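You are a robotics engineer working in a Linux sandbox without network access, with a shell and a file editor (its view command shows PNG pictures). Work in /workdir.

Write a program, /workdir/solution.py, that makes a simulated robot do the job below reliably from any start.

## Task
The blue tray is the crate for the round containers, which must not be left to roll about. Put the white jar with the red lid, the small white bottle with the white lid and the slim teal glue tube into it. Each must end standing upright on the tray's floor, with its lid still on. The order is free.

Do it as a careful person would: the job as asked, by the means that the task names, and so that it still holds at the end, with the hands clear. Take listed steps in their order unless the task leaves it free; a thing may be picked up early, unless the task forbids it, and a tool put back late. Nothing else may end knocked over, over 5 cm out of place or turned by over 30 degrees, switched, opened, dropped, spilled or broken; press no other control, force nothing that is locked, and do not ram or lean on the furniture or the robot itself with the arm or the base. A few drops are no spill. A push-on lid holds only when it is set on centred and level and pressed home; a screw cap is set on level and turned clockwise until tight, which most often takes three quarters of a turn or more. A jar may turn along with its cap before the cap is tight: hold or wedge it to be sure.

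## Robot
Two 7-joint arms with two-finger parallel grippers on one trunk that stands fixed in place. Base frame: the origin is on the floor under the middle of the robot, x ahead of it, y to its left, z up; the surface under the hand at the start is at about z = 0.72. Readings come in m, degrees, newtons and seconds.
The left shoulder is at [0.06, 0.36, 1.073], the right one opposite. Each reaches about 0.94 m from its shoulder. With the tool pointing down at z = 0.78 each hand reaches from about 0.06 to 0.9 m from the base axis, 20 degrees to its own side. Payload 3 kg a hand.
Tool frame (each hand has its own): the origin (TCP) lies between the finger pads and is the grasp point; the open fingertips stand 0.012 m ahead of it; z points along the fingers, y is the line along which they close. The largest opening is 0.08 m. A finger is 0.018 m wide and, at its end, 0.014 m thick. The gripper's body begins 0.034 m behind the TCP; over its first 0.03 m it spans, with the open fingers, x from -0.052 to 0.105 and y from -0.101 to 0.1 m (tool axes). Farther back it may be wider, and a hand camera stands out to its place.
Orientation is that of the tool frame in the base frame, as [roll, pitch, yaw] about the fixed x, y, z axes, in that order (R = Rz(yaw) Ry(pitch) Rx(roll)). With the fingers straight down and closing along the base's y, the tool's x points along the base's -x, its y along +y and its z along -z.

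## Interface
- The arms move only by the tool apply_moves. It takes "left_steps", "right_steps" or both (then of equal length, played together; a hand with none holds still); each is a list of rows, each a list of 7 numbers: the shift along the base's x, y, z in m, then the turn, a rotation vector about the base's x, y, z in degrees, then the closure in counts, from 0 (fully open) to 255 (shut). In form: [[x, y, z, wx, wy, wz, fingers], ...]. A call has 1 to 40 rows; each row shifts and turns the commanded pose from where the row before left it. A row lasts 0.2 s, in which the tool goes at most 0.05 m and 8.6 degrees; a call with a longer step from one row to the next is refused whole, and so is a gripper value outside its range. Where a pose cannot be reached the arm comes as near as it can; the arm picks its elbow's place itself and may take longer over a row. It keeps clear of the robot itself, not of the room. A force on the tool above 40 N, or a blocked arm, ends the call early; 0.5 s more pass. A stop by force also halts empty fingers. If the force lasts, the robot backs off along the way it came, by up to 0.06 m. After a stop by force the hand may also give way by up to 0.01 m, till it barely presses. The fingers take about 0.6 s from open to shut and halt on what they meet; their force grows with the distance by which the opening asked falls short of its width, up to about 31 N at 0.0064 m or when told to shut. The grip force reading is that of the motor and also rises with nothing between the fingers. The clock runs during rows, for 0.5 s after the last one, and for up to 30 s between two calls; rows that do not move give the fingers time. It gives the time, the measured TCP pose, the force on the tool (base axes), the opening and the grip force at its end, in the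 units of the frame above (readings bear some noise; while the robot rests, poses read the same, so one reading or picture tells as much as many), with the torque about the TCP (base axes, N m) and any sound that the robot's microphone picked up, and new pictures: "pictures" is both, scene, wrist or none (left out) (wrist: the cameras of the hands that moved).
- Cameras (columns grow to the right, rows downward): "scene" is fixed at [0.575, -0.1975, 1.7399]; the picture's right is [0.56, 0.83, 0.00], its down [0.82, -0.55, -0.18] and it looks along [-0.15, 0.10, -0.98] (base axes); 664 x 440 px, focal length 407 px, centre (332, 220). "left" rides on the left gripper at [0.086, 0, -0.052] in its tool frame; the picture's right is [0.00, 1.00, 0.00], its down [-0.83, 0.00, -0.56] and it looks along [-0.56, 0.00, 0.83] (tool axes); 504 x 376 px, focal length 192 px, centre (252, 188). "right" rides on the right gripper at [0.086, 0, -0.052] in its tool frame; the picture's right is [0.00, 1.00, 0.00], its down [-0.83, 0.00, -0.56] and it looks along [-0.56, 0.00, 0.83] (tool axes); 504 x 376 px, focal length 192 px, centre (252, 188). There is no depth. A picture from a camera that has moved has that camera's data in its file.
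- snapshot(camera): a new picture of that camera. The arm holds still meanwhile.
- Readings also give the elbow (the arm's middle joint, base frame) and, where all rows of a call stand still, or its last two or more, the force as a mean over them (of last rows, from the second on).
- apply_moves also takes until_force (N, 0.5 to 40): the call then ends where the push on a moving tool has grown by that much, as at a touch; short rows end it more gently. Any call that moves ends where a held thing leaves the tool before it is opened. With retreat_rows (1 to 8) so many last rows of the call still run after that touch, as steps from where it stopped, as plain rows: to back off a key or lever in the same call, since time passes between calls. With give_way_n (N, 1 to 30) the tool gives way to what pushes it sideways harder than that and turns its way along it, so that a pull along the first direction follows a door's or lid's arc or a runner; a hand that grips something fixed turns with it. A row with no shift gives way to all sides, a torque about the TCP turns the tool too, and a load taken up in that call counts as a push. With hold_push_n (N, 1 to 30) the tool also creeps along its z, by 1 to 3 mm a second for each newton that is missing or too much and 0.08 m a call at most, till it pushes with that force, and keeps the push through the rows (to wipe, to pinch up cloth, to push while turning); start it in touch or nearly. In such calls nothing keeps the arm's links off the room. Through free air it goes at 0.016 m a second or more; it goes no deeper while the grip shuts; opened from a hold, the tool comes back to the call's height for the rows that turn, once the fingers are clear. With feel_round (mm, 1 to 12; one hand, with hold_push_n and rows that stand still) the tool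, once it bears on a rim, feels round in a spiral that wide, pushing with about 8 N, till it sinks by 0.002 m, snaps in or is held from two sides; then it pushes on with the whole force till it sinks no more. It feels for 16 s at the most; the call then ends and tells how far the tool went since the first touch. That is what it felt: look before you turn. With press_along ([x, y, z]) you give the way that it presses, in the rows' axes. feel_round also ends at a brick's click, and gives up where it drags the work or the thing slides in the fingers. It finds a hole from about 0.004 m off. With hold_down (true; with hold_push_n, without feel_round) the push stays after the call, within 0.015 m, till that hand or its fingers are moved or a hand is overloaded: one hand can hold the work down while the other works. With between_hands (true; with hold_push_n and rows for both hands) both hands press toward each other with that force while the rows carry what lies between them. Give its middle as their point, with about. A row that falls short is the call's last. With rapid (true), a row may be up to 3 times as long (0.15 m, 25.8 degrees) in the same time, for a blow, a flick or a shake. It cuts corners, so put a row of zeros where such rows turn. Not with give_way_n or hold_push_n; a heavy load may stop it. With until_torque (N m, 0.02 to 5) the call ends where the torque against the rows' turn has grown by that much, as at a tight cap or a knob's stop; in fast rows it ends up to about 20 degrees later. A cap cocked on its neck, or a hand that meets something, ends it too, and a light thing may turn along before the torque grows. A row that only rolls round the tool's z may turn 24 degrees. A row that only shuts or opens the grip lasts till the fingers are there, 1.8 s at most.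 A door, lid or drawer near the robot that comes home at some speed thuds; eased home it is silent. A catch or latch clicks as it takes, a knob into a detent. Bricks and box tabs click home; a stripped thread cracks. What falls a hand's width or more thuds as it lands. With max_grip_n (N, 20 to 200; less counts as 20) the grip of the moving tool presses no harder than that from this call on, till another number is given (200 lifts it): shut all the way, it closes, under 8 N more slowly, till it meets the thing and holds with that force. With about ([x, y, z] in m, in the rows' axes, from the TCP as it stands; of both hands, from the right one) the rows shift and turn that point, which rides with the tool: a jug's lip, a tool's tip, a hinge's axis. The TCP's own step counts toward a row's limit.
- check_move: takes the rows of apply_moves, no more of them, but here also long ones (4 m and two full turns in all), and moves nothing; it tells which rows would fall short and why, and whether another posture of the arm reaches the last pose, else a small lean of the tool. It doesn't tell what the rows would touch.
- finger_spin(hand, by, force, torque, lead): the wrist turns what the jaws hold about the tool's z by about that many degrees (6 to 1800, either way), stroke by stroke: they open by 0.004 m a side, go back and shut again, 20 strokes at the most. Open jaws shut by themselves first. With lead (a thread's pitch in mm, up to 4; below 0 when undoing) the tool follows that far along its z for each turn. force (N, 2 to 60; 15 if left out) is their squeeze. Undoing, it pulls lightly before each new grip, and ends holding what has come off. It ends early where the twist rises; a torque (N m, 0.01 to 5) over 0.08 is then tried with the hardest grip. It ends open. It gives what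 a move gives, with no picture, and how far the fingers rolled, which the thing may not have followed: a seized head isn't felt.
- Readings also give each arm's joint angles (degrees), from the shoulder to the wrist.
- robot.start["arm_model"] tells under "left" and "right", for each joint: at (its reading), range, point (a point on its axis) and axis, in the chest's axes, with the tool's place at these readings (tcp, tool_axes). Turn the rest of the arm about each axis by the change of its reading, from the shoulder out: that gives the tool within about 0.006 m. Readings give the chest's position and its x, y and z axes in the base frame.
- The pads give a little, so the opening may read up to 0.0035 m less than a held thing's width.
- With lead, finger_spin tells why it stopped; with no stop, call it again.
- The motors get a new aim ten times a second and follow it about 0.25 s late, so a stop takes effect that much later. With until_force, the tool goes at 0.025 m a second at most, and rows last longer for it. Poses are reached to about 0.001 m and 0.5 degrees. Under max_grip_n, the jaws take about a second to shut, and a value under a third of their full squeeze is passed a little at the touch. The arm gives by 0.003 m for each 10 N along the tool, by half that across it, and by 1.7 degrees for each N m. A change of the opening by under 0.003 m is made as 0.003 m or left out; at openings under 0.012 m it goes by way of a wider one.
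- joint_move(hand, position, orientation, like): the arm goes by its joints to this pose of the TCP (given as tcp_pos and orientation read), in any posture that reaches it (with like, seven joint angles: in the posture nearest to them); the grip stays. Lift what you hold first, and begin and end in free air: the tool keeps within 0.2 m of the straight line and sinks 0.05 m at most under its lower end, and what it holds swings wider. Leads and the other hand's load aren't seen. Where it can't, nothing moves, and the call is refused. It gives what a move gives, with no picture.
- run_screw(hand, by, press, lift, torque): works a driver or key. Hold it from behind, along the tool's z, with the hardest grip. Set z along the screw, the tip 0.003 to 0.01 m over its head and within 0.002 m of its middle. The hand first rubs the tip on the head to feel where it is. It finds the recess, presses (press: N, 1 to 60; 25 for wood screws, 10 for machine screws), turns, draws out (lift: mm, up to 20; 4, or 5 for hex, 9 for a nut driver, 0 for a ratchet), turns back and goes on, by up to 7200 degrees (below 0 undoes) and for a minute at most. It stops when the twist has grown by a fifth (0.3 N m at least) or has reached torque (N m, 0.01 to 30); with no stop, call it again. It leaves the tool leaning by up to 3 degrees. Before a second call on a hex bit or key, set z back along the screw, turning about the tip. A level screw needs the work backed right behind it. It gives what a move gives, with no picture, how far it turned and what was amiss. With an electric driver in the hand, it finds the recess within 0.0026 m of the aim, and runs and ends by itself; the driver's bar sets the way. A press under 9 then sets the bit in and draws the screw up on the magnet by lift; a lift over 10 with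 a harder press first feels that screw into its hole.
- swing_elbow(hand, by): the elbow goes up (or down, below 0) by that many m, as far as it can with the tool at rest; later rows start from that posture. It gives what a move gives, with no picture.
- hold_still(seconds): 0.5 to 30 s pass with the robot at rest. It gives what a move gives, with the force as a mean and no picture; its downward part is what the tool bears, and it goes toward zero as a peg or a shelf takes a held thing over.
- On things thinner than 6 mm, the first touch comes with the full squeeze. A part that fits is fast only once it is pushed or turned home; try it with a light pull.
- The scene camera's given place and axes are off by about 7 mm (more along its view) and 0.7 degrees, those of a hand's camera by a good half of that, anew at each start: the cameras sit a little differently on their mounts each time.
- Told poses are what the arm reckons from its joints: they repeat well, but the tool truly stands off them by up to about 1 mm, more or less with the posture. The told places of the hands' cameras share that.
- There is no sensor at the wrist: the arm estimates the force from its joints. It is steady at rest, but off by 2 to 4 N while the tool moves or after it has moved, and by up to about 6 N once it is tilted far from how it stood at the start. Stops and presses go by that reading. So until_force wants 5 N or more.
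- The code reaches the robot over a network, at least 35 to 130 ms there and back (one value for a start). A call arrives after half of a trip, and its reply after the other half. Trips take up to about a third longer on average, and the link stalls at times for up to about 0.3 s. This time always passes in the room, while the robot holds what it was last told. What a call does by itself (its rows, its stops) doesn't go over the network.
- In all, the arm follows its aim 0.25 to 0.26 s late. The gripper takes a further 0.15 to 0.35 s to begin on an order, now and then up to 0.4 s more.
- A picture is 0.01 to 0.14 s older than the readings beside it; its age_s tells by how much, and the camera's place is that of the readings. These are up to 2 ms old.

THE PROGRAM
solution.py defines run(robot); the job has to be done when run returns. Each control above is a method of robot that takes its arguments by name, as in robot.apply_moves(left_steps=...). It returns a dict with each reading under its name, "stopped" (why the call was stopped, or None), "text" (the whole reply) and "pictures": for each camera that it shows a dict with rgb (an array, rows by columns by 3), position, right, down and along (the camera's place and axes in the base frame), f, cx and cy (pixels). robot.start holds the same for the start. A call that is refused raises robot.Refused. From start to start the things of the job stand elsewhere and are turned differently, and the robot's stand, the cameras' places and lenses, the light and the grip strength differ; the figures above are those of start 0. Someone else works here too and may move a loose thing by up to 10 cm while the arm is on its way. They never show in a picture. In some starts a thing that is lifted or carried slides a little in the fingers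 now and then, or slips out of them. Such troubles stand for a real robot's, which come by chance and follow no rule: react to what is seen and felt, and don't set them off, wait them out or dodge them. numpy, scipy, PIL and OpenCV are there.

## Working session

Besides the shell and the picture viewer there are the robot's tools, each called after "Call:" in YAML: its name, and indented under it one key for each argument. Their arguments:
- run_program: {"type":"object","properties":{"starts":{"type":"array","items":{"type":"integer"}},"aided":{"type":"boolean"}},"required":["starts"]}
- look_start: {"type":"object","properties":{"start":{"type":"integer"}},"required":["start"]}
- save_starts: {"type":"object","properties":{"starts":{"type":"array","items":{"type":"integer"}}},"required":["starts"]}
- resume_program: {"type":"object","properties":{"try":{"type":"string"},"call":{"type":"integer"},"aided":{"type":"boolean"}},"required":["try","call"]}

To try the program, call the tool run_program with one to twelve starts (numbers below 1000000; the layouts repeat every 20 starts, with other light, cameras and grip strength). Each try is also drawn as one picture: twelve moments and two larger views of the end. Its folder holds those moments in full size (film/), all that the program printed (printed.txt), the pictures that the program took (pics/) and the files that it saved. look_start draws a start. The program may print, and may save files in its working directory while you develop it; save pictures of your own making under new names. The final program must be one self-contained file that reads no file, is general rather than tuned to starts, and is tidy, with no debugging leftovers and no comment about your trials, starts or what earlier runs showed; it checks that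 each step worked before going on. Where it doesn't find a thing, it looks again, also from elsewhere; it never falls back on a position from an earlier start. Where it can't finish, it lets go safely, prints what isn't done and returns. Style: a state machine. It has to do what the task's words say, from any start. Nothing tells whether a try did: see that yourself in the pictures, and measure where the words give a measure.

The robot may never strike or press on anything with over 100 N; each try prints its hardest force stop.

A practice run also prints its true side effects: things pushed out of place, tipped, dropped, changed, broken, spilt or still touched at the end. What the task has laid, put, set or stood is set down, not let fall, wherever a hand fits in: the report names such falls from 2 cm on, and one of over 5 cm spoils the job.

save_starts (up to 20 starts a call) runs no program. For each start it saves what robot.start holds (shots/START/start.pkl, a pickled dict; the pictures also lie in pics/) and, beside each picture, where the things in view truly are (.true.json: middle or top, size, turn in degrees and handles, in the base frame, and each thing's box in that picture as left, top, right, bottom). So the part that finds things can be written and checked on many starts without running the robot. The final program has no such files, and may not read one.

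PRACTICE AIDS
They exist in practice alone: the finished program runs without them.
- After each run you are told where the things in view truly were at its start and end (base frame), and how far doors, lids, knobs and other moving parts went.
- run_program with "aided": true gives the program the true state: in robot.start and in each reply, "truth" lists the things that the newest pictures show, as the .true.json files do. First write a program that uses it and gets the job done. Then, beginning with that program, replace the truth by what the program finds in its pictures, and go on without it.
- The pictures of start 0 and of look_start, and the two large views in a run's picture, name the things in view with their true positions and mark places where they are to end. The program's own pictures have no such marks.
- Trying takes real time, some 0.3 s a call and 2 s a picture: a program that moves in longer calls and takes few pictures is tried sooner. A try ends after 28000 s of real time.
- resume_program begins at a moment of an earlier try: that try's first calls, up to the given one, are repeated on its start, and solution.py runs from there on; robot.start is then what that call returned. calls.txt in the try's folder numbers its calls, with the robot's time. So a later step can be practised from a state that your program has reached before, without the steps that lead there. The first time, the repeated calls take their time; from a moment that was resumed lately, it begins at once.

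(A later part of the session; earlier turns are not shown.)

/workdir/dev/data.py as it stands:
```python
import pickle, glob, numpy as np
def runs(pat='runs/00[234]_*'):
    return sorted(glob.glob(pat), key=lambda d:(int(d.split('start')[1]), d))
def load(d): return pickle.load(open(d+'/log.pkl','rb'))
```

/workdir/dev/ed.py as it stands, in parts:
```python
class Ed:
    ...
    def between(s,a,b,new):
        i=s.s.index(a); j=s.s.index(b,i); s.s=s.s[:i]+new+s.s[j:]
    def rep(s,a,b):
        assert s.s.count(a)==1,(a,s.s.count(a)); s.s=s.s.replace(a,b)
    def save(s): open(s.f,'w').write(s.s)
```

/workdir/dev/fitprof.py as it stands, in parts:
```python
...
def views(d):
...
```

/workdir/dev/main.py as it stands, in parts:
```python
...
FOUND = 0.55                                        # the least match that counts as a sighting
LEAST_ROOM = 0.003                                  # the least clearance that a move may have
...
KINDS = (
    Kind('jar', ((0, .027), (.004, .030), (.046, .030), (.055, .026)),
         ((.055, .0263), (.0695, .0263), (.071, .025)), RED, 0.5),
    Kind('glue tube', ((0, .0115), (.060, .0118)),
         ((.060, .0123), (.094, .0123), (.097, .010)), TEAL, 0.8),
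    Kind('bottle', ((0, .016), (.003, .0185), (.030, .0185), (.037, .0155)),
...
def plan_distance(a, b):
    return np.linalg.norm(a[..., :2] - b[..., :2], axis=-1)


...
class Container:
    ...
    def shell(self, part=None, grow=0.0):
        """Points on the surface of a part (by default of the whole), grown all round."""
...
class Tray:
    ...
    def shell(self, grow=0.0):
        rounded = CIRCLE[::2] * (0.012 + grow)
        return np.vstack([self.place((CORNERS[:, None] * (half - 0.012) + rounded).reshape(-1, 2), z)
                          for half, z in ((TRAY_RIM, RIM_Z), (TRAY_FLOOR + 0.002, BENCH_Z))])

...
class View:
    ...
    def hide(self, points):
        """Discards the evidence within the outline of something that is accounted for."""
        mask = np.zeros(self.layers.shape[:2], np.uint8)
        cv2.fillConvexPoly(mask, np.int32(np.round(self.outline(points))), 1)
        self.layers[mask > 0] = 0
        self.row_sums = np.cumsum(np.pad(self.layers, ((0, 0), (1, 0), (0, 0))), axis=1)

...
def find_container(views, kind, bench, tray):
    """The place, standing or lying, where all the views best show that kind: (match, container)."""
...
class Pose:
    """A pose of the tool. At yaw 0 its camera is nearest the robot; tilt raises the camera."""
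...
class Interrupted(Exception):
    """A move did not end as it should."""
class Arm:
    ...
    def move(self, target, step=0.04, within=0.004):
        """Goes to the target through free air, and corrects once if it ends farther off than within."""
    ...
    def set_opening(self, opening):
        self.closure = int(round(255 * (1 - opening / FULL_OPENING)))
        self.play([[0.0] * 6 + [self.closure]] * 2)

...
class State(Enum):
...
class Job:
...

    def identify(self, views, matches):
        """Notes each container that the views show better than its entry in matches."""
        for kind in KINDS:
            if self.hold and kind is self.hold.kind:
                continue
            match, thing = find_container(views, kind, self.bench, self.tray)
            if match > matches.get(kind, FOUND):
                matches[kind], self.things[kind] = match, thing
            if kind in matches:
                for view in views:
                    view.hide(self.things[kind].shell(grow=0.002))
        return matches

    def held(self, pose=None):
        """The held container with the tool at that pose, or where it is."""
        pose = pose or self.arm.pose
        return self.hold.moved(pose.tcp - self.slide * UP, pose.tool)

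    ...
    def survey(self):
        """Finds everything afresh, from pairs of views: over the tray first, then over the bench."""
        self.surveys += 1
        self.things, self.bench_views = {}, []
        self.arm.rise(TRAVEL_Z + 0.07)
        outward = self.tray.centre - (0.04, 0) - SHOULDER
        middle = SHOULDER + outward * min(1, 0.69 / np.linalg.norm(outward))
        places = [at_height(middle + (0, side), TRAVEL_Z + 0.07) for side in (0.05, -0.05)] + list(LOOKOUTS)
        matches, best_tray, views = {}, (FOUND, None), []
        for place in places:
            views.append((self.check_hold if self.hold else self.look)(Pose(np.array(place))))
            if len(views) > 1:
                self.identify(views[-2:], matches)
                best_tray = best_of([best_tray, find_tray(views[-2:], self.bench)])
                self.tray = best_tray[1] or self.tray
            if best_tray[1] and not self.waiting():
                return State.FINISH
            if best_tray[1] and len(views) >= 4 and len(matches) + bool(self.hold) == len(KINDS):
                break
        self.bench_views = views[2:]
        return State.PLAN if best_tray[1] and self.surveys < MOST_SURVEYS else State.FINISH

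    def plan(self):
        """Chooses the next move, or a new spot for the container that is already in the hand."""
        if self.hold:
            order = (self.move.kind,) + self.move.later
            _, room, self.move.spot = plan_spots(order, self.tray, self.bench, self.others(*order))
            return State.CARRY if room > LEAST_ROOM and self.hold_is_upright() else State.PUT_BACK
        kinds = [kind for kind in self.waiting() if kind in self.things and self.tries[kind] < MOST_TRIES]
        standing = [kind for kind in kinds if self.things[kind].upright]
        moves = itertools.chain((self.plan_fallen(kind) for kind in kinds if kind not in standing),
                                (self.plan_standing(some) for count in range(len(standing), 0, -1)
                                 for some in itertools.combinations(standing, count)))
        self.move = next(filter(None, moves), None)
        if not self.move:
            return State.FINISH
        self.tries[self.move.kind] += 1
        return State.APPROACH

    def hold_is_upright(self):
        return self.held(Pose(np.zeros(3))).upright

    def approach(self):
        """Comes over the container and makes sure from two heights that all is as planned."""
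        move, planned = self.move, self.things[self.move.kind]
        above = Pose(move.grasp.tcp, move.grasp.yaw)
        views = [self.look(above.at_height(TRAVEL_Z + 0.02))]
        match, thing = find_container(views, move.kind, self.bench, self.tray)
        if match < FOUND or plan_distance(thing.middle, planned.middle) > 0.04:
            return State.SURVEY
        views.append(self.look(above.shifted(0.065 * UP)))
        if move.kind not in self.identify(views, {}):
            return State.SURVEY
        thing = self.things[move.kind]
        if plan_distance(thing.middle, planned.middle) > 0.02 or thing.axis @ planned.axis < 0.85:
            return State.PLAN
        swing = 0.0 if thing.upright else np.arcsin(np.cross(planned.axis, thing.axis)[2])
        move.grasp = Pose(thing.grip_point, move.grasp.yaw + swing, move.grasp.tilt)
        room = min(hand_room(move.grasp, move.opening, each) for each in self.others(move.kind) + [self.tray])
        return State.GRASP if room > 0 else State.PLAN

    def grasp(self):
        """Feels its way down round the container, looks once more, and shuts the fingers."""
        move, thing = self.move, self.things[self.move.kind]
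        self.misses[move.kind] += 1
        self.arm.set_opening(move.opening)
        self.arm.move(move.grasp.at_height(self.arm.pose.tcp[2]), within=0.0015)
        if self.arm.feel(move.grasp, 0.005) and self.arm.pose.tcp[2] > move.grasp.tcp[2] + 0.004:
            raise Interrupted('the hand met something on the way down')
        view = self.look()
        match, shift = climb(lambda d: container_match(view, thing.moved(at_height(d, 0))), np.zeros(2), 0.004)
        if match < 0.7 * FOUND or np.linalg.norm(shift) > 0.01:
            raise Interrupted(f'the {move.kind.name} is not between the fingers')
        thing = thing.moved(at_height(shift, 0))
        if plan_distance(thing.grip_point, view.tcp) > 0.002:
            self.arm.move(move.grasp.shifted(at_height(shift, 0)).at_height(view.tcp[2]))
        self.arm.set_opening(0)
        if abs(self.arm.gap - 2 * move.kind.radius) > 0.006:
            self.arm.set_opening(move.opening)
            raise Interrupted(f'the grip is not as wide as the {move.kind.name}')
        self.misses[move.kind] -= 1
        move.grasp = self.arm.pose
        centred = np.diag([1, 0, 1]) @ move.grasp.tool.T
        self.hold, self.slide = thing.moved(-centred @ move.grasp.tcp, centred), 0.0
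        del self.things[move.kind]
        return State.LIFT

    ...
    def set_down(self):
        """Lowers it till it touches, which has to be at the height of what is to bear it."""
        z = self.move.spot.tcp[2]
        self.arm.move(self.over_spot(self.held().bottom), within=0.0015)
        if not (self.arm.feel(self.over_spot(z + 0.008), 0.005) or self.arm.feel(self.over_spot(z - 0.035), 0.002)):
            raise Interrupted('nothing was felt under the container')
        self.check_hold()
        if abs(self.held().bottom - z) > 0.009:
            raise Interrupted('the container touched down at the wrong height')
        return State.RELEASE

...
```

```bash
cd /workdir && cat dev/tail.py dev/ed.py dev/stats.py dev/util.py dev/t4.py; ls runs
```

```text
# ======== development logging
import pickle as _pk, traceback as _tb, time as _time
_LOG = []; _T = {}
def _say(*a):
    open('out.txt', 'a').write(' '.join(str(x) for x in a) + '\n')
class _Proxy:
    def __init__(s, r): s._r = r; s.start = r.start; s.Refused = r.Refused; s.state = ''
    def __getattr__(s, n):
        f = getattr(s._r, n)
        def g(*a, **k):
            rep = f(*a, **k)
            if 'right_tcp_pos' in rep:
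                if rep.get('pictures'):
                    for t in rep.get('truth') or []:
                        if 'centre' in t: _T[t['name']] = t
                    _LOG.append((s.state, dict(rep), dict(_T)))
                _say('   ', '#%d' % (len(_LOG) - 1) if rep.get('pictures') else '', n[:5], len(k.get('right_steps', [])), 't', rep['time'], rep['right_tcp_pos'], rep['right_orientation'], 'gap', rep['right_finger_gap'], 'F', rep['right_contact_force'], (rep.get('stopped') or '')[:110], [x for x in rep['text'].split('\n') if x.startswith('heard')] or '')
                if rep.get('pictures') and _T:
                    _say('        truth', [(m[:4], _T[m]['centre'], _T[m]['tilt']) for m in ('bead pot', 'glue stick', 'pill bottle', 'sorting tray') if m in _T])
            return rep
        return g
def _wrap_fn(name):
    f = globals()[name]
    def g(*a, **k):
        r = f(*a, **k)
        if name == 'find_mount_error': _say('      mount', r)
        elif name == 'find_bench': _say('      bench', r)
        elif name == 'plan_spots': _say('      spots', [k.name for k in a[0]], round(r[0], 3), round(float(r[1]), 4), np.round(r[2].tcp, 3), round(float(np.degrees(r[2].yaw))))
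        elif name == 'find_slide': _say('      slide', a[1].kind.name, round(float(r[0]), 2), round(float(r[1]), 4))
        elif name == 'find_tray': _say('      tray', round(float(r[0]), 2), r[1] and (np.round(r[1].centre, 4), round(float(np.degrees(r[1].yaw)), 1)))
        else: _say('     ', name[5:12], a[1].name, round(float(r[0]), 2), r[1] and (np.round(r[1].foot, 4), np.round(r[1].axis, 2)))
        return r
    globals()[name] = g
for _n in ('find_container', 'find_slide', 'find_tray', 'find_bench', 'find_mount_error', 'plan_spots'): _wrap_fn(_n)
def _wrap_state(name):
    f = getattr(Job, name)
    def g(self):
        self.robot.state = name + (' ' + self.move.kind.name if self.move else ''); _say(self.robot.state.upper())
        try: return f(self)
        except Interrupted as e: _say('  !!', e); raise
    setattr(Job, name, g)
for _s in State:
    if hasattr(Job, _s.name.lower()): _wrap_state(_s.name.lower())
_sap = Job.spot_as_planned
def _spot(self, view):
    r = _sap(self, view)
    m, p = climb(lambda place: tray_match(view, Tray(place[:2], place[2] / 0.1)), at_height(self.tray.centre, self.tray.yaw * 0.1), 0.01)
    f = view.sums(self.move.spot.tcp + at_height(CIRCLE * (self.move.kind.radius + 0.004), 0))
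    _say('      spotcheck', r, round(float(tray_match(view, self.tray)), 2), round(float(m), 2), np.round((p[:2] - self.tray.centre) * 1000), round(float(f[BLUE] / (f[SEEN] + 1)), 2), round(float(f[SEEN])))
    return r
Job.spot_as_planned = _spot
def run(robot):
    try:
        job = Job(_Proxy(robot))
        globals().get('_before', lambda j: None)(job)
        job.run()
    except Exception:
        _say(_tb.format_exc()); raise
    finally:
        _pk.dump(_LOG, open('log.pkl', 'wb'))
class Ed:
    def __init__(s,f): s.f=f; s.s=open(f).read()
    def between(s,a,b,new):
        i=s.s.index(a); j=s.s.index(b,i); s.s=s.s[:i]+new+s.s[j:]
    def rep(s,a,b):
        assert s.s.count(a)==1,(a,s.s.count(a)); s.s=s.s.replace(a,b)
    def save(s): open(s.f,'w').write(s.s)
import sys,re,glob,collections,numpy as np
D=collections.defaultdict(list)
N={'jar':'bead','glue tube':'glue','bottle':'pill'}
for d in sorted(sum([glob.glob(p) for p in sys.argv[1:]],[])):
    st='';T={};ev=[];tcp=None
    for l in open(d+'/out.txt'):
        if l[0].isupper(): st=l.strip(); continue
        if 'truth' in l: T={n:(c,t) for n,c,t in eval(l.split('truth')[1])}
        m=re.search(r' t [\d.]+ (\[.*?\])',l)
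        if m: tcp=eval(m[1])
        if 'heard' in l or 'left the tool' in l or 'limit' in l: ev.append(st+': '+l.split(']')[-2][-60:].strip()+l.split(']')[-1][:70].strip())
        if '!!' in l: ev.append(st+l.rstrip()[:70])
        m=re.match(r'\s+contain (.*?) (-?[\d.]+) \(array\((\[.*?\])\), array\((\[.*?\])\)',l)
        if m and float(m[2])>0.3:
            k=m[1]; f=np.array(eval(m[3])); a=np.array(eval(m[4]))
            if N[k] in T:
                h={'jar':.035,'glue tube':.048,'bottle':.026}[k]; e=(f+a*h)[:2]-T[N[k]][0][:2]
                ok=np.linalg.norm(e)<.02 and (a[2]>.9)==(T[N[k]][1]<20)
                s=st.split()[0]+('*' if st.lower().endswith(k) and st.startswith('APP') else '')
                D[(k,s,'ok' if ok else 'FALSE')].append((float(m[2]),*e*1000))
                if not ok and float(m[2])>.55: ev.append(f'false {k} {m[2]} in {st} {f} {a}')
        m=re.match(r'\s+slide (.*?) (-?[\d.]+) (-?[\d.]+)',l)
        if m:
            D[(m[1],'slide','')].append((float(m[2]),float(m[3])*1000,0))
            if float(m[3])>.004: ev.append(f'{st} slide {m[3]} m {m[2]}')
        m=re.match(r'\s+spotcheck (\w+) (-?[\d.]+) (-?[\d.]+) (\[.*\]) (-?[\d.]+) (\d+)',l)
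        if m:
            D[('spot',m[1],'')].append((float(m[2]),(float(m[3])-float(m[2]))*100,float(m[5])*100))
            if m[1]!='True': ev.append(l.strip())
    if ev: print(d[5:],[f'{e} x{c}' if c>1 else e for e,c in collections.Counter(ev).items()])
for k in sorted(D):
    a=np.array(D[k]); print(k,len(a),'match',np.percentile(a[:,0],[0,10,50,100]).round(2),'mean',a[:,1:].mean(0).round(1),'min',a[:,1:].min(0).round(1),'max',a[:,1:].max(0).round(1))
import sys,re; sys.path.insert(0,'dev')
from data import *
import main as M
from main import *
N={'jar':'bead pot','glue tube':'glue stick','bottle':'pill bottle'}
KN={k.name:k for k in KINDS}
def calib(log):
    V=[View(l[1]) for l in log if l[0]=='prepare'][:2]
    under=at_height(np.dstack(np.meshgrid(np.linspace(0.38,0.52,30),np.linspace(-0.18,0.18,60))),BENCH_Z)
    return np.median([cv2.remap(chroma(v.rgb),v.project(under),None,cv2.INTER_LINEAR) for v in V],axis=(0,1,2)),find_mount_error(V)
def true(T,k):
    t=T[N[k.name]]; return Container(k,at_height(t['centre'],t['foot_top_z'][0]),UP)
def draw(im,v,P,c): cv2.polylines(im,[np.round(v.outline(P)*16).astype(np.int32)],True,c,1,cv2.LINE_AA,4)
def layers(v):
    g=lambda k:((v.layers[...,k]+1)*127).astype(np.uint8)
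    w=np.dstack([g(WHITE),np.maximum(g(WHITE),g(TEAL)),np.maximum(g(WHITE),g(RED))]); w[v.layers[...,SEEN]==0]=(90,40,0); return w
exec(open('dev/util.py').read())
import glob,collections
A=[];B=[];D=collections.defaultdict(list)
for d in sorted(sum([glob.glob(p) for p in sys.argv[1:]],[])):
    log=load(d); c=calib(log); n=0
    for i,(tag,rep,T) in enumerate(log):
        st=tag.split()[0]
        if st in('grasp','lift','carry','set_down'):
            k=KN[tag[len(st)+1:]]; v=View(rep,*c); t=true(T,k)
            if st=='grasp':
                m,sh=climb(lambda d: container_match(v,t.moved(at_height(d,0))),np.zeros(2),.004); D[st,k.name].append((m,*sh*1000))
                if k.name=='bottle' and n==0:
                    n=1; im=v.rgb[...,::-1].copy(); w=layers(v)
                    for x in (im,w): draw(x,v,t.shell(),(0,200,255)); draw(x,v,t.moved(at_height(sh,0)).shell(),(255,0,255))
                    A.append(im[150:376,160:344]); B.append(w[150:376,160:344])
            else:
                m,s=find_slide(v,t.moved(.01*UP)); D[st,k.name].append((m,s*1000-10,0))
for k in sorted(D):
    a=np.array(D[k]); print(k,len(a),'match',np.percentile(a[:,0],[0,10,50,100]).round(2),'mean',a[:,1:].mean(0).round(1),'min',a[:,1:].min(0).round(1),'max',a[:,1:].max(0).round(1))
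cv2.imwrite('dev/a.png',np.vstack([np.hstack(A[:8]),np.hstack(B[:8])]))
002_start0
002_start1
003_start2
003_start3
003_start4
003_start5
003_start6
003_start7
003_start8
003_start9
004_start10
004_start11
004_start12
004_start13
004_start14
004_start15
004_start16
004_start17
004_start18
004_start19
005_start3
006_start20
006_start24
006_start36
007_start21
007_start22
007_start23
007_start24
007_start25
007_start26
007_start27
007_start28
```

```bash
cd /workdir && cat > dev/e10.py <<'EOF'
import sys; sys.path.insert(0,'dev')
from ed import Ed
e=Ed('dev/main.py')
e.between("    def identify(self, views, matches):","    def held(self, pose=None):",'''    def identify(self, views, sightings):
        """Enters each container that the views show better than so far, as (match, container)."""
        for kind in KINDS:
            if self.hold and kind is self.hold.kind:
                continue
            match, thing = find_container(views, kind, self.bench, self.tray)
            if match > sightings.get(kind, (FOUND,))[0]:
                sightings[kind] = match, thing
            if kind in sightings:
                for view in views:
                    view.hide(sightings[kind][1].shell(grow=0.002))
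        return {kind: thing for kind, (_, thing) in sightings.items()}

''')
e.rep("matches, best_tray, views = {}, (FOUND, None), []","sightings, best_tray, views = {}, (FOUND, None), []")
e.rep("                self.identify(views[-2:], matches)\n","                self.things = self.identify(views[-2:], sightings)\n")
e.rep("len(matches) + bool(self.hold)","len(sightings) + bool(self.hold)")
e.rep('''            return State.CARRY if room > LEAST_ROOM and self.hold_is_upright() else State.PUT_BACK
''','''            for_tray = self.held(Pose(np.zeros(3))).upright
            return State.CARRY if for_tray and room > LEAST_ROOM else State.PUT_BACK
''')
e.between("    def hold_is_upright(self):","    def approach(self):","")
e.rep('''        if move.kind not in self.identify(views, {}):
            return State.SURVEY
        thing = self.things[move.kind]
''','''        near = {kind: thing for kind, thing in self.identify(views, {}).items()
                if plan_distance(thing.middle, planned.middle) < 0.17}
        if move.kind not in near:
            return State.SURVEY
        self.things.update(near)
        thing = near[move.kind]
''')
e.between("        if match < 0.7 * FOUND or np.linalg.norm(shift) > 0.01:","        self.arm.set_opening(0)\n",'''        if match < 0.6 * FOUND or np.linalg.norm(shift) > 0.008:
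            raise Interrupted(f'the {move.kind.name} is not between the fingers')
''')
e.rep("if abs(self.held().bottom - z) > 0.009:","if abs(self.held().bottom - z) > 0.014:")
e.save()
EOF
python dev/e10.py && cat dev/main.py dev/tail.py > solution.py && python -c "import solution" && python dev/t4.py 'runs/007*'
```

```text
('carry', 'bottle') 8 match [0.64 0.74 0.84 0.93] mean [2.6 0. ] min [-2.  0.] max [8. 0.]
('carry', 'glue tube') 8 match [0.83 0.84 0.86 0.96] mean [0.3 0. ] min [-1.  0.] max [4. 0.]
('carry', 'jar') 8 match [0.78 0.82 0.84 0.88] mean [1.1 0. ] min [-1.  0.] max [4. 0.]
('grasp', 'bottle') 17 match [0.52 0.54 0.64 0.77] mean [-1.2 -1.1] min [-3.6 -2.1] max [-0.3  1.6]
('grasp', 'glue tube') 8 match [0.74 0.77 0.87 0.9 ] mean [-0.2  0.3] min [-1.3 -0.3] max [1.2 1.9]
('grasp', 'jar') 8 match [0.77 0.8  0.84 0.86] mean [-1.2  0.3] min [-3.2 -0.3] max [-0.4  1.4]
('lift', 'bottle') 11 match [0.49 0.7  0.77 0.86] mean [3.1 0. ] min [1. 0.] max [7. 0.]
('lift', 'glue tube') 9 match [0.81 0.81 0.87 0.9 ] mean [0.1 0. ] min [-1.  0.] max [2. 0.]
('lift', 'jar') 9 match [0.79 0.8  0.84 0.87] mean [0.2 0. ] min [-2.  0.] max [3. 0.]
('set_down', 'bottle') 8 match [0.86 0.89 0.94 0.98] mean [0. 0.] min [-2.  0.] max [3. 0.]
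('set_down', 'glue tube') 8 match [0.9  0.9  0.92 0.95] mean [0.6 0. ] min [-1.  0.] max [3. 0.]
('set_down', 'jar') 8 match [0.73 0.81 0.86 0.91] mean [0.4 0. ] min [-1.  0.] max [3. 0.]
```

Call:
run_program:
  starts: [29,30,31,32,33,34,35,37,38,39,28]
  aided: true

```text
start 29: the program ran to its end; ended at 169 s after 102 calls; force stops 0; side effects: none; picture: runs/008_start29/film.png
truly, at the start (base frame, m): bead pot middle [0.431, 0.137, 0.754], turned -90.0 degrees; sorting tray top [0.592, -0.169, 0.724], turned 95.0 degrees; pill bottle middle [0.431, -0.013, 0.745], turned -90.0 degrees; glue stick middle [0.417, -0.066, 0.768], turned 66.0 degrees; bead pot lid middle [0.431, 0.137, 0.785], turned -90.0 degrees; kitchen scale tare button middle [0.614, 0.03, 0.739], slid to -0.0 (shut 0.0, open 0.002); clip box middle [0.605, 0.228, 0.733], turned -10.0 degrees; kitchen scale middle [0.7, 0.085, 0.729], turned -90.0 degrees; pill bottle lid middle [0.431, -0.013, 0.767], turned -90.0 degrees; long toy block middle [0.63, 0.31, 0.735], turned -65.0 degrees; checker board middle [0.775, 0.3, 0.725], turned -86.0 degrees; sorting tray middle [0.592, -0.169, 0.74], turned 95.0 degrees; CLR button middle [0.922, 0.13, 0.771], slid to -0.0 (shut 0.0, open 0.002); CAL button middle [0.922, 0.18, 0.771], slid to -0.0 (shut 0.0, open 0.002); console power switch middle [0.931, 0.055, 0.792], turned to -22.0 degrees (shut -22.0, open 22.0); SCAN button middle [0.922, 0.23, 0.771], slid to -0.0 (shut 0.0, open 0.002)
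truly, at the end (base frame, m): bead pot middle [0.646, -0.17, 0.758], turned -97.0 degrees; sorting tray top [0.592, -0.169, 0.724], turned 95.0 degrees; pill bottle middle [0.522, -0.178, 0.749], turned -25.0 degrees; glue stick middle [0.596, -0.118, 0.772], turned -31.0 degrees; pill bottle lid middle [0.522, -0.178, 0.771], turned -25.0 degrees; bead pot lid middle [0.646, -0.17, 0.789], turned -97.0 degrees; sorting tray middle [0.592, -0.169, 0.74], turned 95.0 degrees
truly, parts that move: kitchen scale tare button slides from 0 (shut) to 2 (open) mm: -0 at the start, -0 to -0 on the way, -0 at the end; CLR button slides from 0 (shut) to 2 (open) mm: -0 at the start, -0 to -0 on the way, -0 at the end; CAL button slides from 0 (shut) to 2 (open) mm: -0 at the start, -0 to -0 on the way, -0 at the end; console power switch turns from -22 (shut) to 22 (open) degrees: -22 at the start, -22 to -22 on the way, -22 at the end; SCAN button slides from 0 (shut) to 2 (open) mm: -0 at the start, -0 to -0 on the way, -0 at the end
Done: all three containers stand in the tray.

start 30: the program ran to its end; ended at 170 s after 102 calls; force stops 0; side effects: none; picture: runs/008_start30/film.png
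truly, at the start (base frame, m): bead pot middle [0.431, 0.137, 0.754], turned -90.0 degrees; sorting tray top [0.596, -0.153, 0.724], turned -172.0 degrees; pill bottle middle [0.431, -0.013, 0.745], turned -90.0 degrees; glue stick middle [0.39, -0.148, 0.768], turned -37.0 degrees; kitchen scale tare button middle [0.614, 0.03, 0.739], slid to -0.0 (shut 0.0, open 0.002); kitchen scale middle [0.7, 0.085, 0.729], turned -90.0 degrees; sorting tray middle [0.596, -0.153, 0.74], turned -172.0 degrees; clip box middle [0.605, 0.228, 0.733], turned -10.0 degrees; bead pot lid middle [0.431, 0.137, 0.785], turned -90.0 degrees; pill bottle lid middle [0.431, -0.013, 0.767], turned -90.0 degrees; long toy block middle [0.63, 0.31, 0.735], turned -65.0 degrees; checker board middle [0.775, 0.3, 0.725], turned -86.0 degrees; console power switch middle [0.931, 0.055, 0.792], turned to -22.0 degrees (shut -22.0, open 22.0); CLR button middle [0.922, 0.13, 0.771], slid to -0.0 (shut 0.0, open 0.002); CAL button middle [0.922, 0.18, 0.771], slid to -0.0 (shut 0.0, open 0.002); SCAN button middle [0.922, 0.23, 0.771], slid to -0.0 (shut 0.0, open 0.002)
truly, at the end (base frame, m): bead pot middle [0.569, -0.111, 0.758], turned -132.0 degrees; sorting tray top [0.596, -0.153, 0.724], turned -172.0 degrees; pill bottle middle [0.626, -0.176, 0.749], turned -83.0 degrees; glue stick middle [0.562, -0.225, 0.772], turned 13.0 degrees; bead pot lid middle [0.569, -0.111, 0.789], turned -132.0 degrees; pill bottle lid middle [0.626, -0.176, 0.771], turned -83.0 degrees; sorting tray middle [0.596, -0.153, 0.74], turned -172.0 degrees
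truly, parts that move: kitchen scale tare button slides from 0 (shut) to 2 (open) mm: -0 at the start, -0 to -0 on the way, -0 at the end; console power switch turns from -22 (shut) to 22 (open) degrees: -22 at the start, -22 to -22 on the way, -22 at the end; CLR button slides from 0 (shut) to 2 (open) mm: -0 at the start, -0 to -0 on the way, -0 at the end; CAL button slides from 0 (shut) to 2 (open) mm: -0 at the start, -0 to -0 on the way, -0 at the end; SCAN button slides from 0 (shut) to 2 (open) mm: -0 at the start, -0 to -0 on the way, -0 at the end
Done: all three containers stand in the tray.

start 31: the program ran to its end; ended at 168 s after 103 calls; force stops 0; side effects: none; picture: runs/008_start31/film.png
truly, at the start (base frame, m): bead pot middle [0.381, 0.137, 0.754], turned -90.0 degrees; sorting tray top [0.704, -0.193, 0.724], turned 4.0 degrees; pill bottle middle [0.381, -0.013, 0.745], turned -90.0 degrees; glue stick middle [0.377, -0.069, 0.768], turned -168.0 degrees; kitchen scale middle [0.65, 0.085, 0.729], turned -90.0 degrees; clip box middle [0.555, 0.228, 0.733], turned -10.0 degrees; long toy block middle [0.58, 0.31, 0.735], turned -65.0 degrees; kitchen scale tare button middle [0.564, 0.03, 0.739], slid to -0.0 (shut 0.0, open 0.002); checker board middle [0.725, 0.3, 0.725], turned -86.0 degrees; CAL button middle [0.872, 0.18, 0.771], slid to -0.0 (shut 0.0, open 0.002); CLR button middle [0.872, 0.13, 0.771], slid to -0.0 (shut 0.0, open 0.002); SCAN button middle [0.872, 0.23, 0.771], slid to -0.0 (shut 0.0, open 0.002); sorting tray middle [0.704, -0.193, 0.74], turned 4.0 degrees; console power switch middle [0.881, 0.055, 0.792], turned to -22.0 degrees (shut -22.0, open 22.0); bead pot lid middle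 [0.381, 0.137, 0.785], turned -90.0 degrees; pill bottle lid middle [0.381, -0.013, 0.767], turned -90.0 degrees
truly, at the end (base frame, m): bead pot middle [0.695, -0.241, 0.758], turned 3.0 degrees; sorting tray top [0.704, -0.193, 0.724], turned 4.0 degrees; pill bottle middle [0.654, -0.169, 0.749], turned -129.0 degrees; glue stick middle [0.736, -0.129, 0.772], turned 128.0 degrees; bead pot lid middle [0.695, -0.241, 0.789], turned 3.0 degrees; pill bottle lid middle [0.654, -0.169, 0.771], turned -129.0 degrees
truly, parts that move: kitchen scale tare button slides from 0 (shut) to 2 (open) mm: -0 at the start, -0 to -0 on the way, -0 at the end; CAL button slides from 0 (shut) to 2 (open) mm: -0 at the start, -0 to -0 on the way, -0 at the end; CLR button slides from 0 (shut) to 2 (open) mm: -0 at the start, -0 to -0 on the way, -0 at the end; SCAN button slides from 0 (shut) to 2 (open) mm: -0 at the start, -0 to -0 on the way, -0 at the end; console power switch turns from -22 (shut) to 22 (open) degrees: -22 at the start, -22 to -22 on the way, -22 at the end
Done: all three containers stand in the tray.

start 32: the program ran to its end; ended at 175 s after 102 calls; force stops 0; side effects: none; picture: runs/008_start32/film.png
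truly, at the start (base frame, m): bead pot middle [0.431, 0.137, 0.754], turned -90.0 degrees; sorting tray top [0.735, -0.187, 0.724], turned -175.0 degrees; pill bottle middle [0.431, -0.013, 0.745], turned -90.0 degrees; glue stick middle [0.39, -0.217, 0.768], turned -85.0 degrees; bead pot lid middle [0.431, 0.137, 0.785], turned -90.0 degrees; clip box middle [0.605, 0.228, 0.733], turned -10.0 degrees; kitchen scale tare button middle [0.614, 0.03, 0.739], slid to -0.0 (shut 0.0, open 0.002); kitchen scale middle [0.7, 0.085, 0.729], turned -90.0 degrees; long toy block middle [0.63, 0.31, 0.735], turned -65.0 degrees; pill bottle lid middle [0.431, -0.013, 0.767], turned -90.0 degrees; checker board middle [0.775, 0.3, 0.725], turned -86.0 degrees; sorting tray middle [0.735, -0.187, 0.74], turned -175.0 degrees; CLR button middle [0.922, 0.13, 0.771], slid to -0.0 (shut 0.0, open 0.002); CAL button middle [0.922, 0.18, 0.771], slid to -0.0 (shut 0.0, open 0.002); SCAN button middle [0.922, 0.23, 0.771], slid to -0.0 (shut 0.0, open 0.002)
truly, at the end (base frame, m): bead pot middle [0.712, -0.237, 0.758], turned -46.0 degrees; sorting tray top [0.735, -0.187, 0.724], turned -175.0 degrees; pill bottle middle [0.766, -0.165, 0.749], turned -143.0 degrees; glue stick middle [0.715, -0.122, 0.772], turned -105.0 degrees; bead pot lid middle [0.712, -0.237, 0.789], turned -46.0 degrees
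truly, parts that move: kitchen scale tare button slides from 0 (shut) to 2 (open) mm: -0 at the start, -0 to -0 on the way, -0 at the end; CLR button slides from 0 (shut) to 2 (open) mm: -0 at the start, -0 to -0 on the way, -0 at the end; CAL button slides from 0 (shut) to 2 (open) mm: -0 at the start, -0 to -0 on the way, -0 at the end; SCAN button slides from 0 (shut) to 2 (open) mm: -0 at the start, -0 to -0 on the way, -0 at the end; console power switch turns from -22 (shut) to 22 (open) degrees: -22 at the start, -22 to -22 on the way, -22 at the end
Done: all three containers stand in the tray.

start 33: the program ran to its end; ended at 171 s after 102 calls; force stops 0; side effects: none; picture: runs/008_start33/film.png
truly, at the start (base frame, m): bead pot middle [0.431, 0.187, 0.754], turned -90.0 degrees; sorting tray top [0.616, -0.116, 0.724], turned -177.0 degrees; pill bottle middle [0.431, 0.037, 0.745], turned -90.0 degrees; glue stick middle [0.321, 0.039, 0.768], turned 62.0 degrees; bead pot lid middle [0.431, 0.187, 0.785], turned -90.0 degrees; pill bottle lid middle [0.431, 0.037, 0.767], turned -90.0 degrees; clip box middle [0.605, 0.278, 0.733], turned -10.0 degrees; sorting tray middle [0.616, -0.116, 0.74], turned -177.0 degrees; kitchen scale tare button middle [0.614, 0.08, 0.739], slid to -0.0 (shut 0.0, open 0.002); long toy block middle [0.63, 0.36, 0.735], turned -65.0 degrees; kitchen scale middle [0.7, 0.135, 0.729], turned -90.0 degrees; checker board middle [0.775, 0.35, 0.725], turned -86.0 degrees
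truly, at the end (base frame, m): bead pot middle [0.644, -0.081, 0.758], turned -85.0 degrees; sorting tray top [0.616, -0.116, 0.724], turned -177.0 degrees; pill bottle middle [0.611, -0.186, 0.749], turned 15.0 degrees; glue stick middle [0.566, -0.063, 0.772], turned 51.0 degrees; pill bottle lid middle [0.611, -0.186, 0.771], turned 15.0 degrees; bead pot lid middle [0.644, -0.081, 0.789], turned -85.0 degrees; sorting tray middle [0.616, -0.116, 0.74], turned -177.0 degrees
truly, parts that move: kitchen scale tare button slides from 0 (shut) to 2 (open) mm: -0 at the start, -0 to -0 on the way, -0 at the end; CLR button slides from 0 (shut) to 2 (open) mm: -0 at the start, -0 to -0 on the way, -0 at the end; CAL button slides from 0 (shut) to 2 (open) mm: -0 at the start, -0 to -0 on the way, -0 at the end; console power switch turns from -22 (shut) to 22 (open) degrees: -22 at the start, -22 to -22 on the way, -22 at the end
Done: all three containers stand in the tray.

start 34: the program ran to its end; ended at 172 s after 102 calls; force stops 0; side effects: none; picture: runs/008_start34/film.png
truly, at the start (base frame, m): bead pot middle [0.381, 0.137, 0.754], turned -90.0 degrees; sorting tray top [0.722, -0.147, 0.724], turned 2.0 degrees; pill bottle middle [0.381, -0.013, 0.745], turned -90.0 degrees; glue stick middle [0.317, -0.218, 0.768], turned -15.0 degrees; bead pot lid middle [0.381, 0.137, 0.785], turned -90.0 degrees; clip box middle [0.555, 0.228, 0.733], turned -10.0 degrees; kitchen scale tare button middle [0.564, 0.03, 0.739], slid to -0.0 (shut 0.0, open 0.002); pill bottle lid middle [0.381, -0.013, 0.767], turned -90.0 degrees; kitchen scale middle [0.65, 0.085, 0.729], turned -90.0 degrees; long toy block middle [0.58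, 0.31, 0.735], turned -65.0 degrees; sorting tray middle [0.722, -0.147, 0.74], turned 2.0 degrees; checker board middle [0.725, 0.3, 0.725], turned -86.0 degrees; camera console plug middle [0.893, -0.185, 0.786], turned -90.0 degrees; CLR button middle [0.872, 0.13, 0.771], slid to -0.0 (shut 0.0, open 0.002); CAL button middle [0.872, 0.18, 0.771], slid to -0.0 (shut 0.0, open 0.002); console power switch middle [0.881, 0.055, 0.792], turned to -22.0 degrees (shut -22.0, open 22.0)
truly, at the end (base frame, m): bead pot middle [0.694, -0.188, 0.758], turned -34.0 degrees; sorting tray top [0.722, -0.147, 0.724], turned 2.0 degrees; pill bottle middle [0.741, -0.118, 0.749], turned -133.0 degrees; glue stick middle [0.674, -0.081, 0.772], turned -61.0 degrees; bead pot lid middle [0.694, -0.188, 0.789], turned -34.0 degrees
truly, parts that move: kitchen scale tare button slides from 0 (shut) to 2 (open) mm: -0 at the start, -0 to -0 on the way, -0 at the end; CLR button slides from 0 (shut) to 2 (open) mm: -0 at the start, -0 to -0 on the way, -0 at the end; CAL button slides from 0 (shut) to 2 (open) mm: -0 at the start, -0 to -0 on the way, -0 at the end; console power switch turns from -22 (shut) to 22 (open) degrees: -22 at the start, -22 to -22 on the way, -22 at the end; SCAN button slides from 0 (shut) to 2 (open) mm: -0 at the start, -0 to -0 on the way, -0 at the end
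Done: all three containers stand in the tray.

start 35: the program ran to its end; ended at 171 s after 102 calls; force stops 0; side effects: none; picture: runs/008_start35/film.png
truly, at the start (base frame, m): bead pot middle [0.381, 0.187, 0.754], turned -90.0 degrees; sorting tray top [0.658, -0.134, 0.724], turned 177.0 degrees; pill bottle middle [0.381, 0.037, 0.745], turned -90.0 degrees; glue stick middle [0.324, 0.019, 0.768], turned 25.0 degrees; kitchen scale tare button middle [0.564, 0.08, 0.739], slid to -0.0 (shut 0.0, open 0.002); bead pot lid middle [0.381, 0.187, 0.785], turned -90.0 degrees; kitchen scale middle [0.65, 0.135, 0.729], turned -90.0 degrees; clip box middle [0.555, 0.278, 0.733], turned -10.0 degrees; pill bottle lid middle [0.381, 0.037, 0.767], turned -90.0 degrees; sorting tray middle [0.658, -0.134, 0.74], turned 177.0 degrees; long toy block middle [0.58, 0.36, 0.735], turned -65.0 degrees; checker board middle [0.725, 0.35, 0.725], turned -86.0 degrees; console power switch middle [0.881, 0.105, 0.792], turned to -22.0 degrees (shut -22.0, open 22.0); CLR button middle [0.872, 0.18, 0.771], slid to -0.0 (shut 0.0, open 0.002); CAL button middle [0.872, 0.23, 0.771], slid to -0.0 (shut 0.0, open 0.002); camera console plug middle [0.893, -0.135, 0.786], turned -90.0 degrees
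truly, at the end (base frame, m): bead pot middle [0.689, -0.099, 0.758], turned -90.0 degrees; sorting tray top [0.658, -0.134, 0.724], turned 177.0 degrees; pill bottle middle [0.646, -0.199, 0.749], turned -11.0 degrees; glue stick middle [0.61, -0.08, 0.772], turned 3.0 degrees; pill bottle lid middle [0.646, -0.199, 0.771], turned -11.0 degrees; bead pot lid middle [0.689, -0.099, 0.789], turned -90.0 degrees; sorting tray middle [0.658, -0.134, 0.74], turned 177.0 degrees; long toy block middle [0.58, 0.36, 0.735], turned -65.0 degrees
truly, parts that move: kitchen scale tare button slides from 0 (shut) to 2 (open) mm: -0 at the start, -0 to -0 on the way, -0 at the end; console power switch turns from -22 (shut) to 22 (open) degrees: -22 at the start, -22 to -22 on the way, -22 at the end; CLR button slides from 0 (shut) to 2 (open) mm: -0 at the start, -0 to -0 on the way, -0 at the end; CAL button slides from 0 (shut) to 2 (open) mm: -0 at the start, -0 to -0 on the way, -0 at the end; SCAN button slides from 0 (shut) to 2 (open) mm: -0 at the start, -0 to -0 on the way, -0 at the end
Done: all three containers stand in the tray.

start 37: the program ran to its end; ended at 168 s after 104 calls; force stops 0; side effects: none; picture: runs/008_start37/film.png
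truly, at the start (base frame, m): bead pot middle [0.381, 0.137, 0.754], turned -90.0 degrees; sorting tray top [0.605, -0.189, 0.724], turned 176.0 degrees; pill bottle middle [0.381, -0.013, 0.745], turned -90.0 degrees; glue stick middle [0.451, -0.183, 0.768], turned 25.0 degrees; kitchen scale middle [0.65, 0.085, 0.729], turned -90.0 degrees; kitchen scale tare button middle [0.564, 0.03, 0.739], slid to -0.0 (shut 0.0, open 0.002); clip box middle [0.555, 0.228, 0.733], turned -10.0 degrees; CLR button middle [0.872, 0.13, 0.771], slid to -0.0 (shut 0.0, open 0.002); CAL button middle [0.872, 0.18, 0.771], slid to -0.0 (shut 0.0, open 0.002); long toy block middle [0.58, 0.31, 0.735], turned -65.0 degrees; bead pot lid middle [0.381, 0.137, 0.785], turned -90.0 degrees; checker board middle [0.725, 0.3, 0.725], turned -86.0 degrees; SCAN button middle [0.872, 0.23, 0.771], slid to -0.0 (shut 0.0, open 0.002); pill bottle lid middle [0.381, -0.013, 0.767], turned -90.0 degrees; sorting tray middle [0.605, -0.189, 0.74], turned 176.0 degrees; camera console cord middle [0.879, -0.099, 0.727]
truly, at the end (base frame, m): bead pot middle [0.581, -0.234, 0.758], turned -41.0 degrees; sorting tray top [0.605, -0.189, 0.724], turned 176.0 degrees; pill bottle middle [0.632, -0.167, 0.749], turned -137.0 degrees; glue stick middle [0.568, -0.124, 0.772], turned -20.0 degrees; bead pot lid middle [0.581, -0.234, 0.789], turned -41.0 degrees; pill bottle lid middle [0.632, -0.167, 0.771], turned -137.0 degrees; sorting tray middle [0.605, -0.189, 0.74], turned 176.0 degrees
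truly, parts that move: kitchen scale tare button slides from 0 (shut) to 2 (open) mm: -0 at the start, -0 to -0 on the way, -0 at the end; CLR button slides from 0 (shut) to 2 (open) mm: -0 at the start, -0 to -0 on the way, -0 at the end; CAL button slides from 0 (shut) to 2 (open) mm: -0 at the start, -0 to -0 on the way, -0 at the end; SCAN button slides from 0 (shut) to 2 (open) mm: -0 at the start, -0 to -0 on the way, -0 at the end; console power switch turns from -22 (shut) to 22 (open) degrees: -22 at the start, -22 to -22 on the way, -22 at the end
Done: all three containers stand in the tray.

start 38: the program ran to its end; ended at 164 s after 102 calls; force stops 0; side effects: none; picture: runs/008_start38/film.png
truly, at the start (base frame, m): bead pot middle [0.381, 0.137, 0.754], turned -90.0 degrees; sorting tray top [0.647, -0.192, 0.724], turned -86.0 degrees; pill bottle middle [0.381, -0.013, 0.745], turned -90.0 degrees; glue stick middle [0.411, -0.145, 0.768], turned -177.0 degrees; clip box middle [0.555, 0.228, 0.733], turned -10.0 degrees; kitchen scale middle [0.65, 0.085, 0.729], turned -90.0 degrees; long toy block middle [0.58, 0.31, 0.735], turned -65.0 degrees; checker board middle [0.725, 0.3, 0.725], turned -86.0 degrees; CAL button middle [0.872, 0.18, 0.771], slid to -0.0 (shut 0.0, open 0.002); SCAN button middle [0.872, 0.23, 0.771], slid to -0.0 (shut 0.0, open 0.002); CLR button middle [0.872, 0.13, 0.771], slid to -0.0 (shut 0.0, open 0.002); kitchen scale tare button middle [0.564, 0.03, 0.739], slid to -0.0 (shut 0.0, open 0.002); console power switch middle [0.881, 0.055, 0.792], turned to -22.0 degrees (shut -22.0, open 22.0); bead pot lid middle [0.381, 0.137, 0.785], turned -90.0 degrees; sorting tray middle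 [0.647, -0.192, 0.74], turned -86.0 degrees; pill bottle lid middle [0.381, -0.013, 0.767], turned -90.0 degrees
truly, at the end (base frame, m): bead pot middle [0.703, -0.189, 0.758], turned -88.0 degrees; sorting tray top [0.647, -0.192, 0.724], turned -85.0 degrees; pill bottle middle [0.577, -0.202, 0.749], turned -44.0 degrees; glue stick middle [0.629, -0.164, 0.772], turned -174.0 degrees; pill bottle lid middle [0.577, -0.202, 0.771], turned -44.0 degrees; bead pot lid middle [0.703, -0.189, 0.789], turned -88.0 degrees; sorting tray middle [0.647, -0.192, 0.74], turned -85.0 degrees
truly, parts that move: CAL button slides from 0 (shut) to 2 (open) mm: -0 at the start, -0 to -0 on the way, -0 at the end; SCAN button slides from 0 (shut) to 2 (open) mm: -0 at the start, -0 to -0 on the way, -0 at the end; CLR button slides from 0 (shut) to 2 (open) mm: -0 at the start, -0 to -0 on the way, -0 at the end; kitchen scale tare button slides from 0 (shut) to 2 (open) mm: -0 at the start, -0 to -0 on the way, -0 at the end; console power switch turns from -22 (shut) to 22 (open) degrees: -22 at the start, -22 to -22 on the way, -22 at the end
Done: all three containers stand in the tray.

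start 39: the program ran to its end; ended at 257 s after 155 calls; force stops 0; side effects: none; picture: runs/008_start39/film.png
truly, at the start (base frame, m): bead pot middle [0.481, 0.187, 0.754], turned -90.0 degrees; sorting tray top [0.723, -0.145, 0.724], turned 2.0 degrees; pill bottle middle [0.481, 0.037, 0.745], turned -90.0 degrees; glue stick middle [0.511, -0.151, 0.768], turned -102.0 degrees; clip box middle [0.655, 0.278, 0.733], turned -10.0 degrees; bead pot lid middle [0.481, 0.187, 0.785], turned -90.0 degrees; long toy block middle [0.68, 0.36, 0.735], turned -65.0 degrees; kitchen scale tare button middle [0.664, 0.08, 0.739], slid to -0.0 (shut 0.0, open 0.002); kitchen scale middle [0.75, 0.135, 0.729], turned -90.0 degrees; pill bottle lid middle [0.481, 0.037, 0.767], turned -90.0 degrees; checker board middle [0.825, 0.35, 0.725], turned -86.0 degrees; sorting tray middle [0.723, -0.145, 0.74], turned 2.0 degrees; CAL button middle [0.972, 0.23, 0.771], slid to -0.0 (shut 0.0, open 0.002); CLR button middle [0.972, 0.18, 0.771], slid to -0.0 (shut 0.0, open 0.002); SCAN button middle [0.972, 0.28, 0.771], slid to -0.0 (shut 0.0, open 0.002); console power switch middle [0.981, 0.105, 0.792], turned to -22.0 degrees (shut -22.0, open 22.0)
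truly, at the end (base frame, m): bead pot middle [0.708, -0.093, 0.758], turned -175.0 degrees; sorting tray top [0.723, -0.145, 0.724], turned 2.0 degrees; pill bottle middle [0.685, -0.176, 0.749], turned -154.0 degrees; glue stick middle [0.753, -0.169, 0.772], turned -175.0 degrees; pill bottle lid middle [0.685, -0.176, 0.771], turned -154.0 degrees
truly, parts that move: kitchen scale tare button slides from 0 (shut) to 2 (open) mm: -0 at the start, -0 to -0 on the way, -0 at the end; CAL button slides from 0 (shut) to 2 (open) mm: -0 at the start, -0 to -0 on the way, -0 at the end; CLR button slides from 0 (shut) to 2 (open) mm: -0 at the start, -0 to -0 on the way, -0 at the end; SCAN button slides from 0 (shut) to 2 (open) mm: -0 at the start, -0 to -0 on the way, -0 at the end; console power switch turns from -22 (shut) to 22 (open) degrees: -22 at the start, -22 to -22 on the way, -22 at the end
lift was interrupted: stopped in row 6 (right hand): the held thing left the tool; the commanded pose is now the measured one
Done: all three containers stand in the tray.

start 28: the program ran to its end; ended at 173 s after 102 calls; force stops 0; side effects: none; picture: runs/008_start28/film.png
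truly, at the start (base frame, m): bead pot middle [0.431, 0.087, 0.754], turned -90.0 degrees; sorting tray top [0.685, -0.205, 0.724], turned -89.0 degrees; pill bottle middle [0.431, -0.063, 0.745], turned -90.0 degrees; glue stick middle [0.384, -0.045, 0.768], turned 158.0 degrees; bead pot lid middle [0.431, 0.087, 0.785], turned -90.0 degrees; pill bottle lid middle [0.431, -0.063, 0.767], turned -90.0 degrees; kitchen scale tare button middle [0.614, -0.02, 0.739], slid to -0.0 (shut 0.0, open 0.002); clip box middle [0.605, 0.178, 0.733], turned -10.0 degrees; sorting tray middle [0.685, -0.205, 0.74], turned -89.0 degrees; kitchen scale middle [0.7, 0.035, 0.729], turned -90.0 degrees; long toy block middle [0.63, 0.26, 0.735], turned -65.0 degrees
truly, at the end (base frame, m): bead pot middle [0.683, -0.188, 0.758], turned -130.0 degrees; sorting tray top [0.685, -0.205, 0.724], turned -89.0 degrees; pill bottle middle [0.609, -0.204, 0.749], turned -140.0 degrees; glue stick middle [0.74, -0.243, 0.772], turned 174.0 degrees; pill bottle lid middle [0.609, -0.204, 0.771], turned -140.0 degrees; bead pot lid middle [0.683, -0.188, 0.789], turned -130.0 degrees; sorting tray middle [0.685, -0.205, 0.74], turned -89.0 degrees
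truly, parts that move: kitchen scale tare button slides from 0 (shut) to 2 (open) mm: -0 at the start, -0 to -0 on the way, -0 at the end; console power switch turns from -22 (shut) to 22 (open) degrees: -22 at the start, -22 to -22 on the way, -22 at the end; CLR button slides from 0 (shut) to 2 (open) mm: -0 at the start, -0 to -0 on the way, -0 at the end; CAL button slides from 0 (shut) to 2 (open) mm: -0 at the start, -0 to -0 on the way, -0 at the end; SCAN button slides from 0 (shut) to 2 (open) mm: -0 at the start, -0 to -0 on the way, -0 at the end
Done: all three containers stand in the tray.
```

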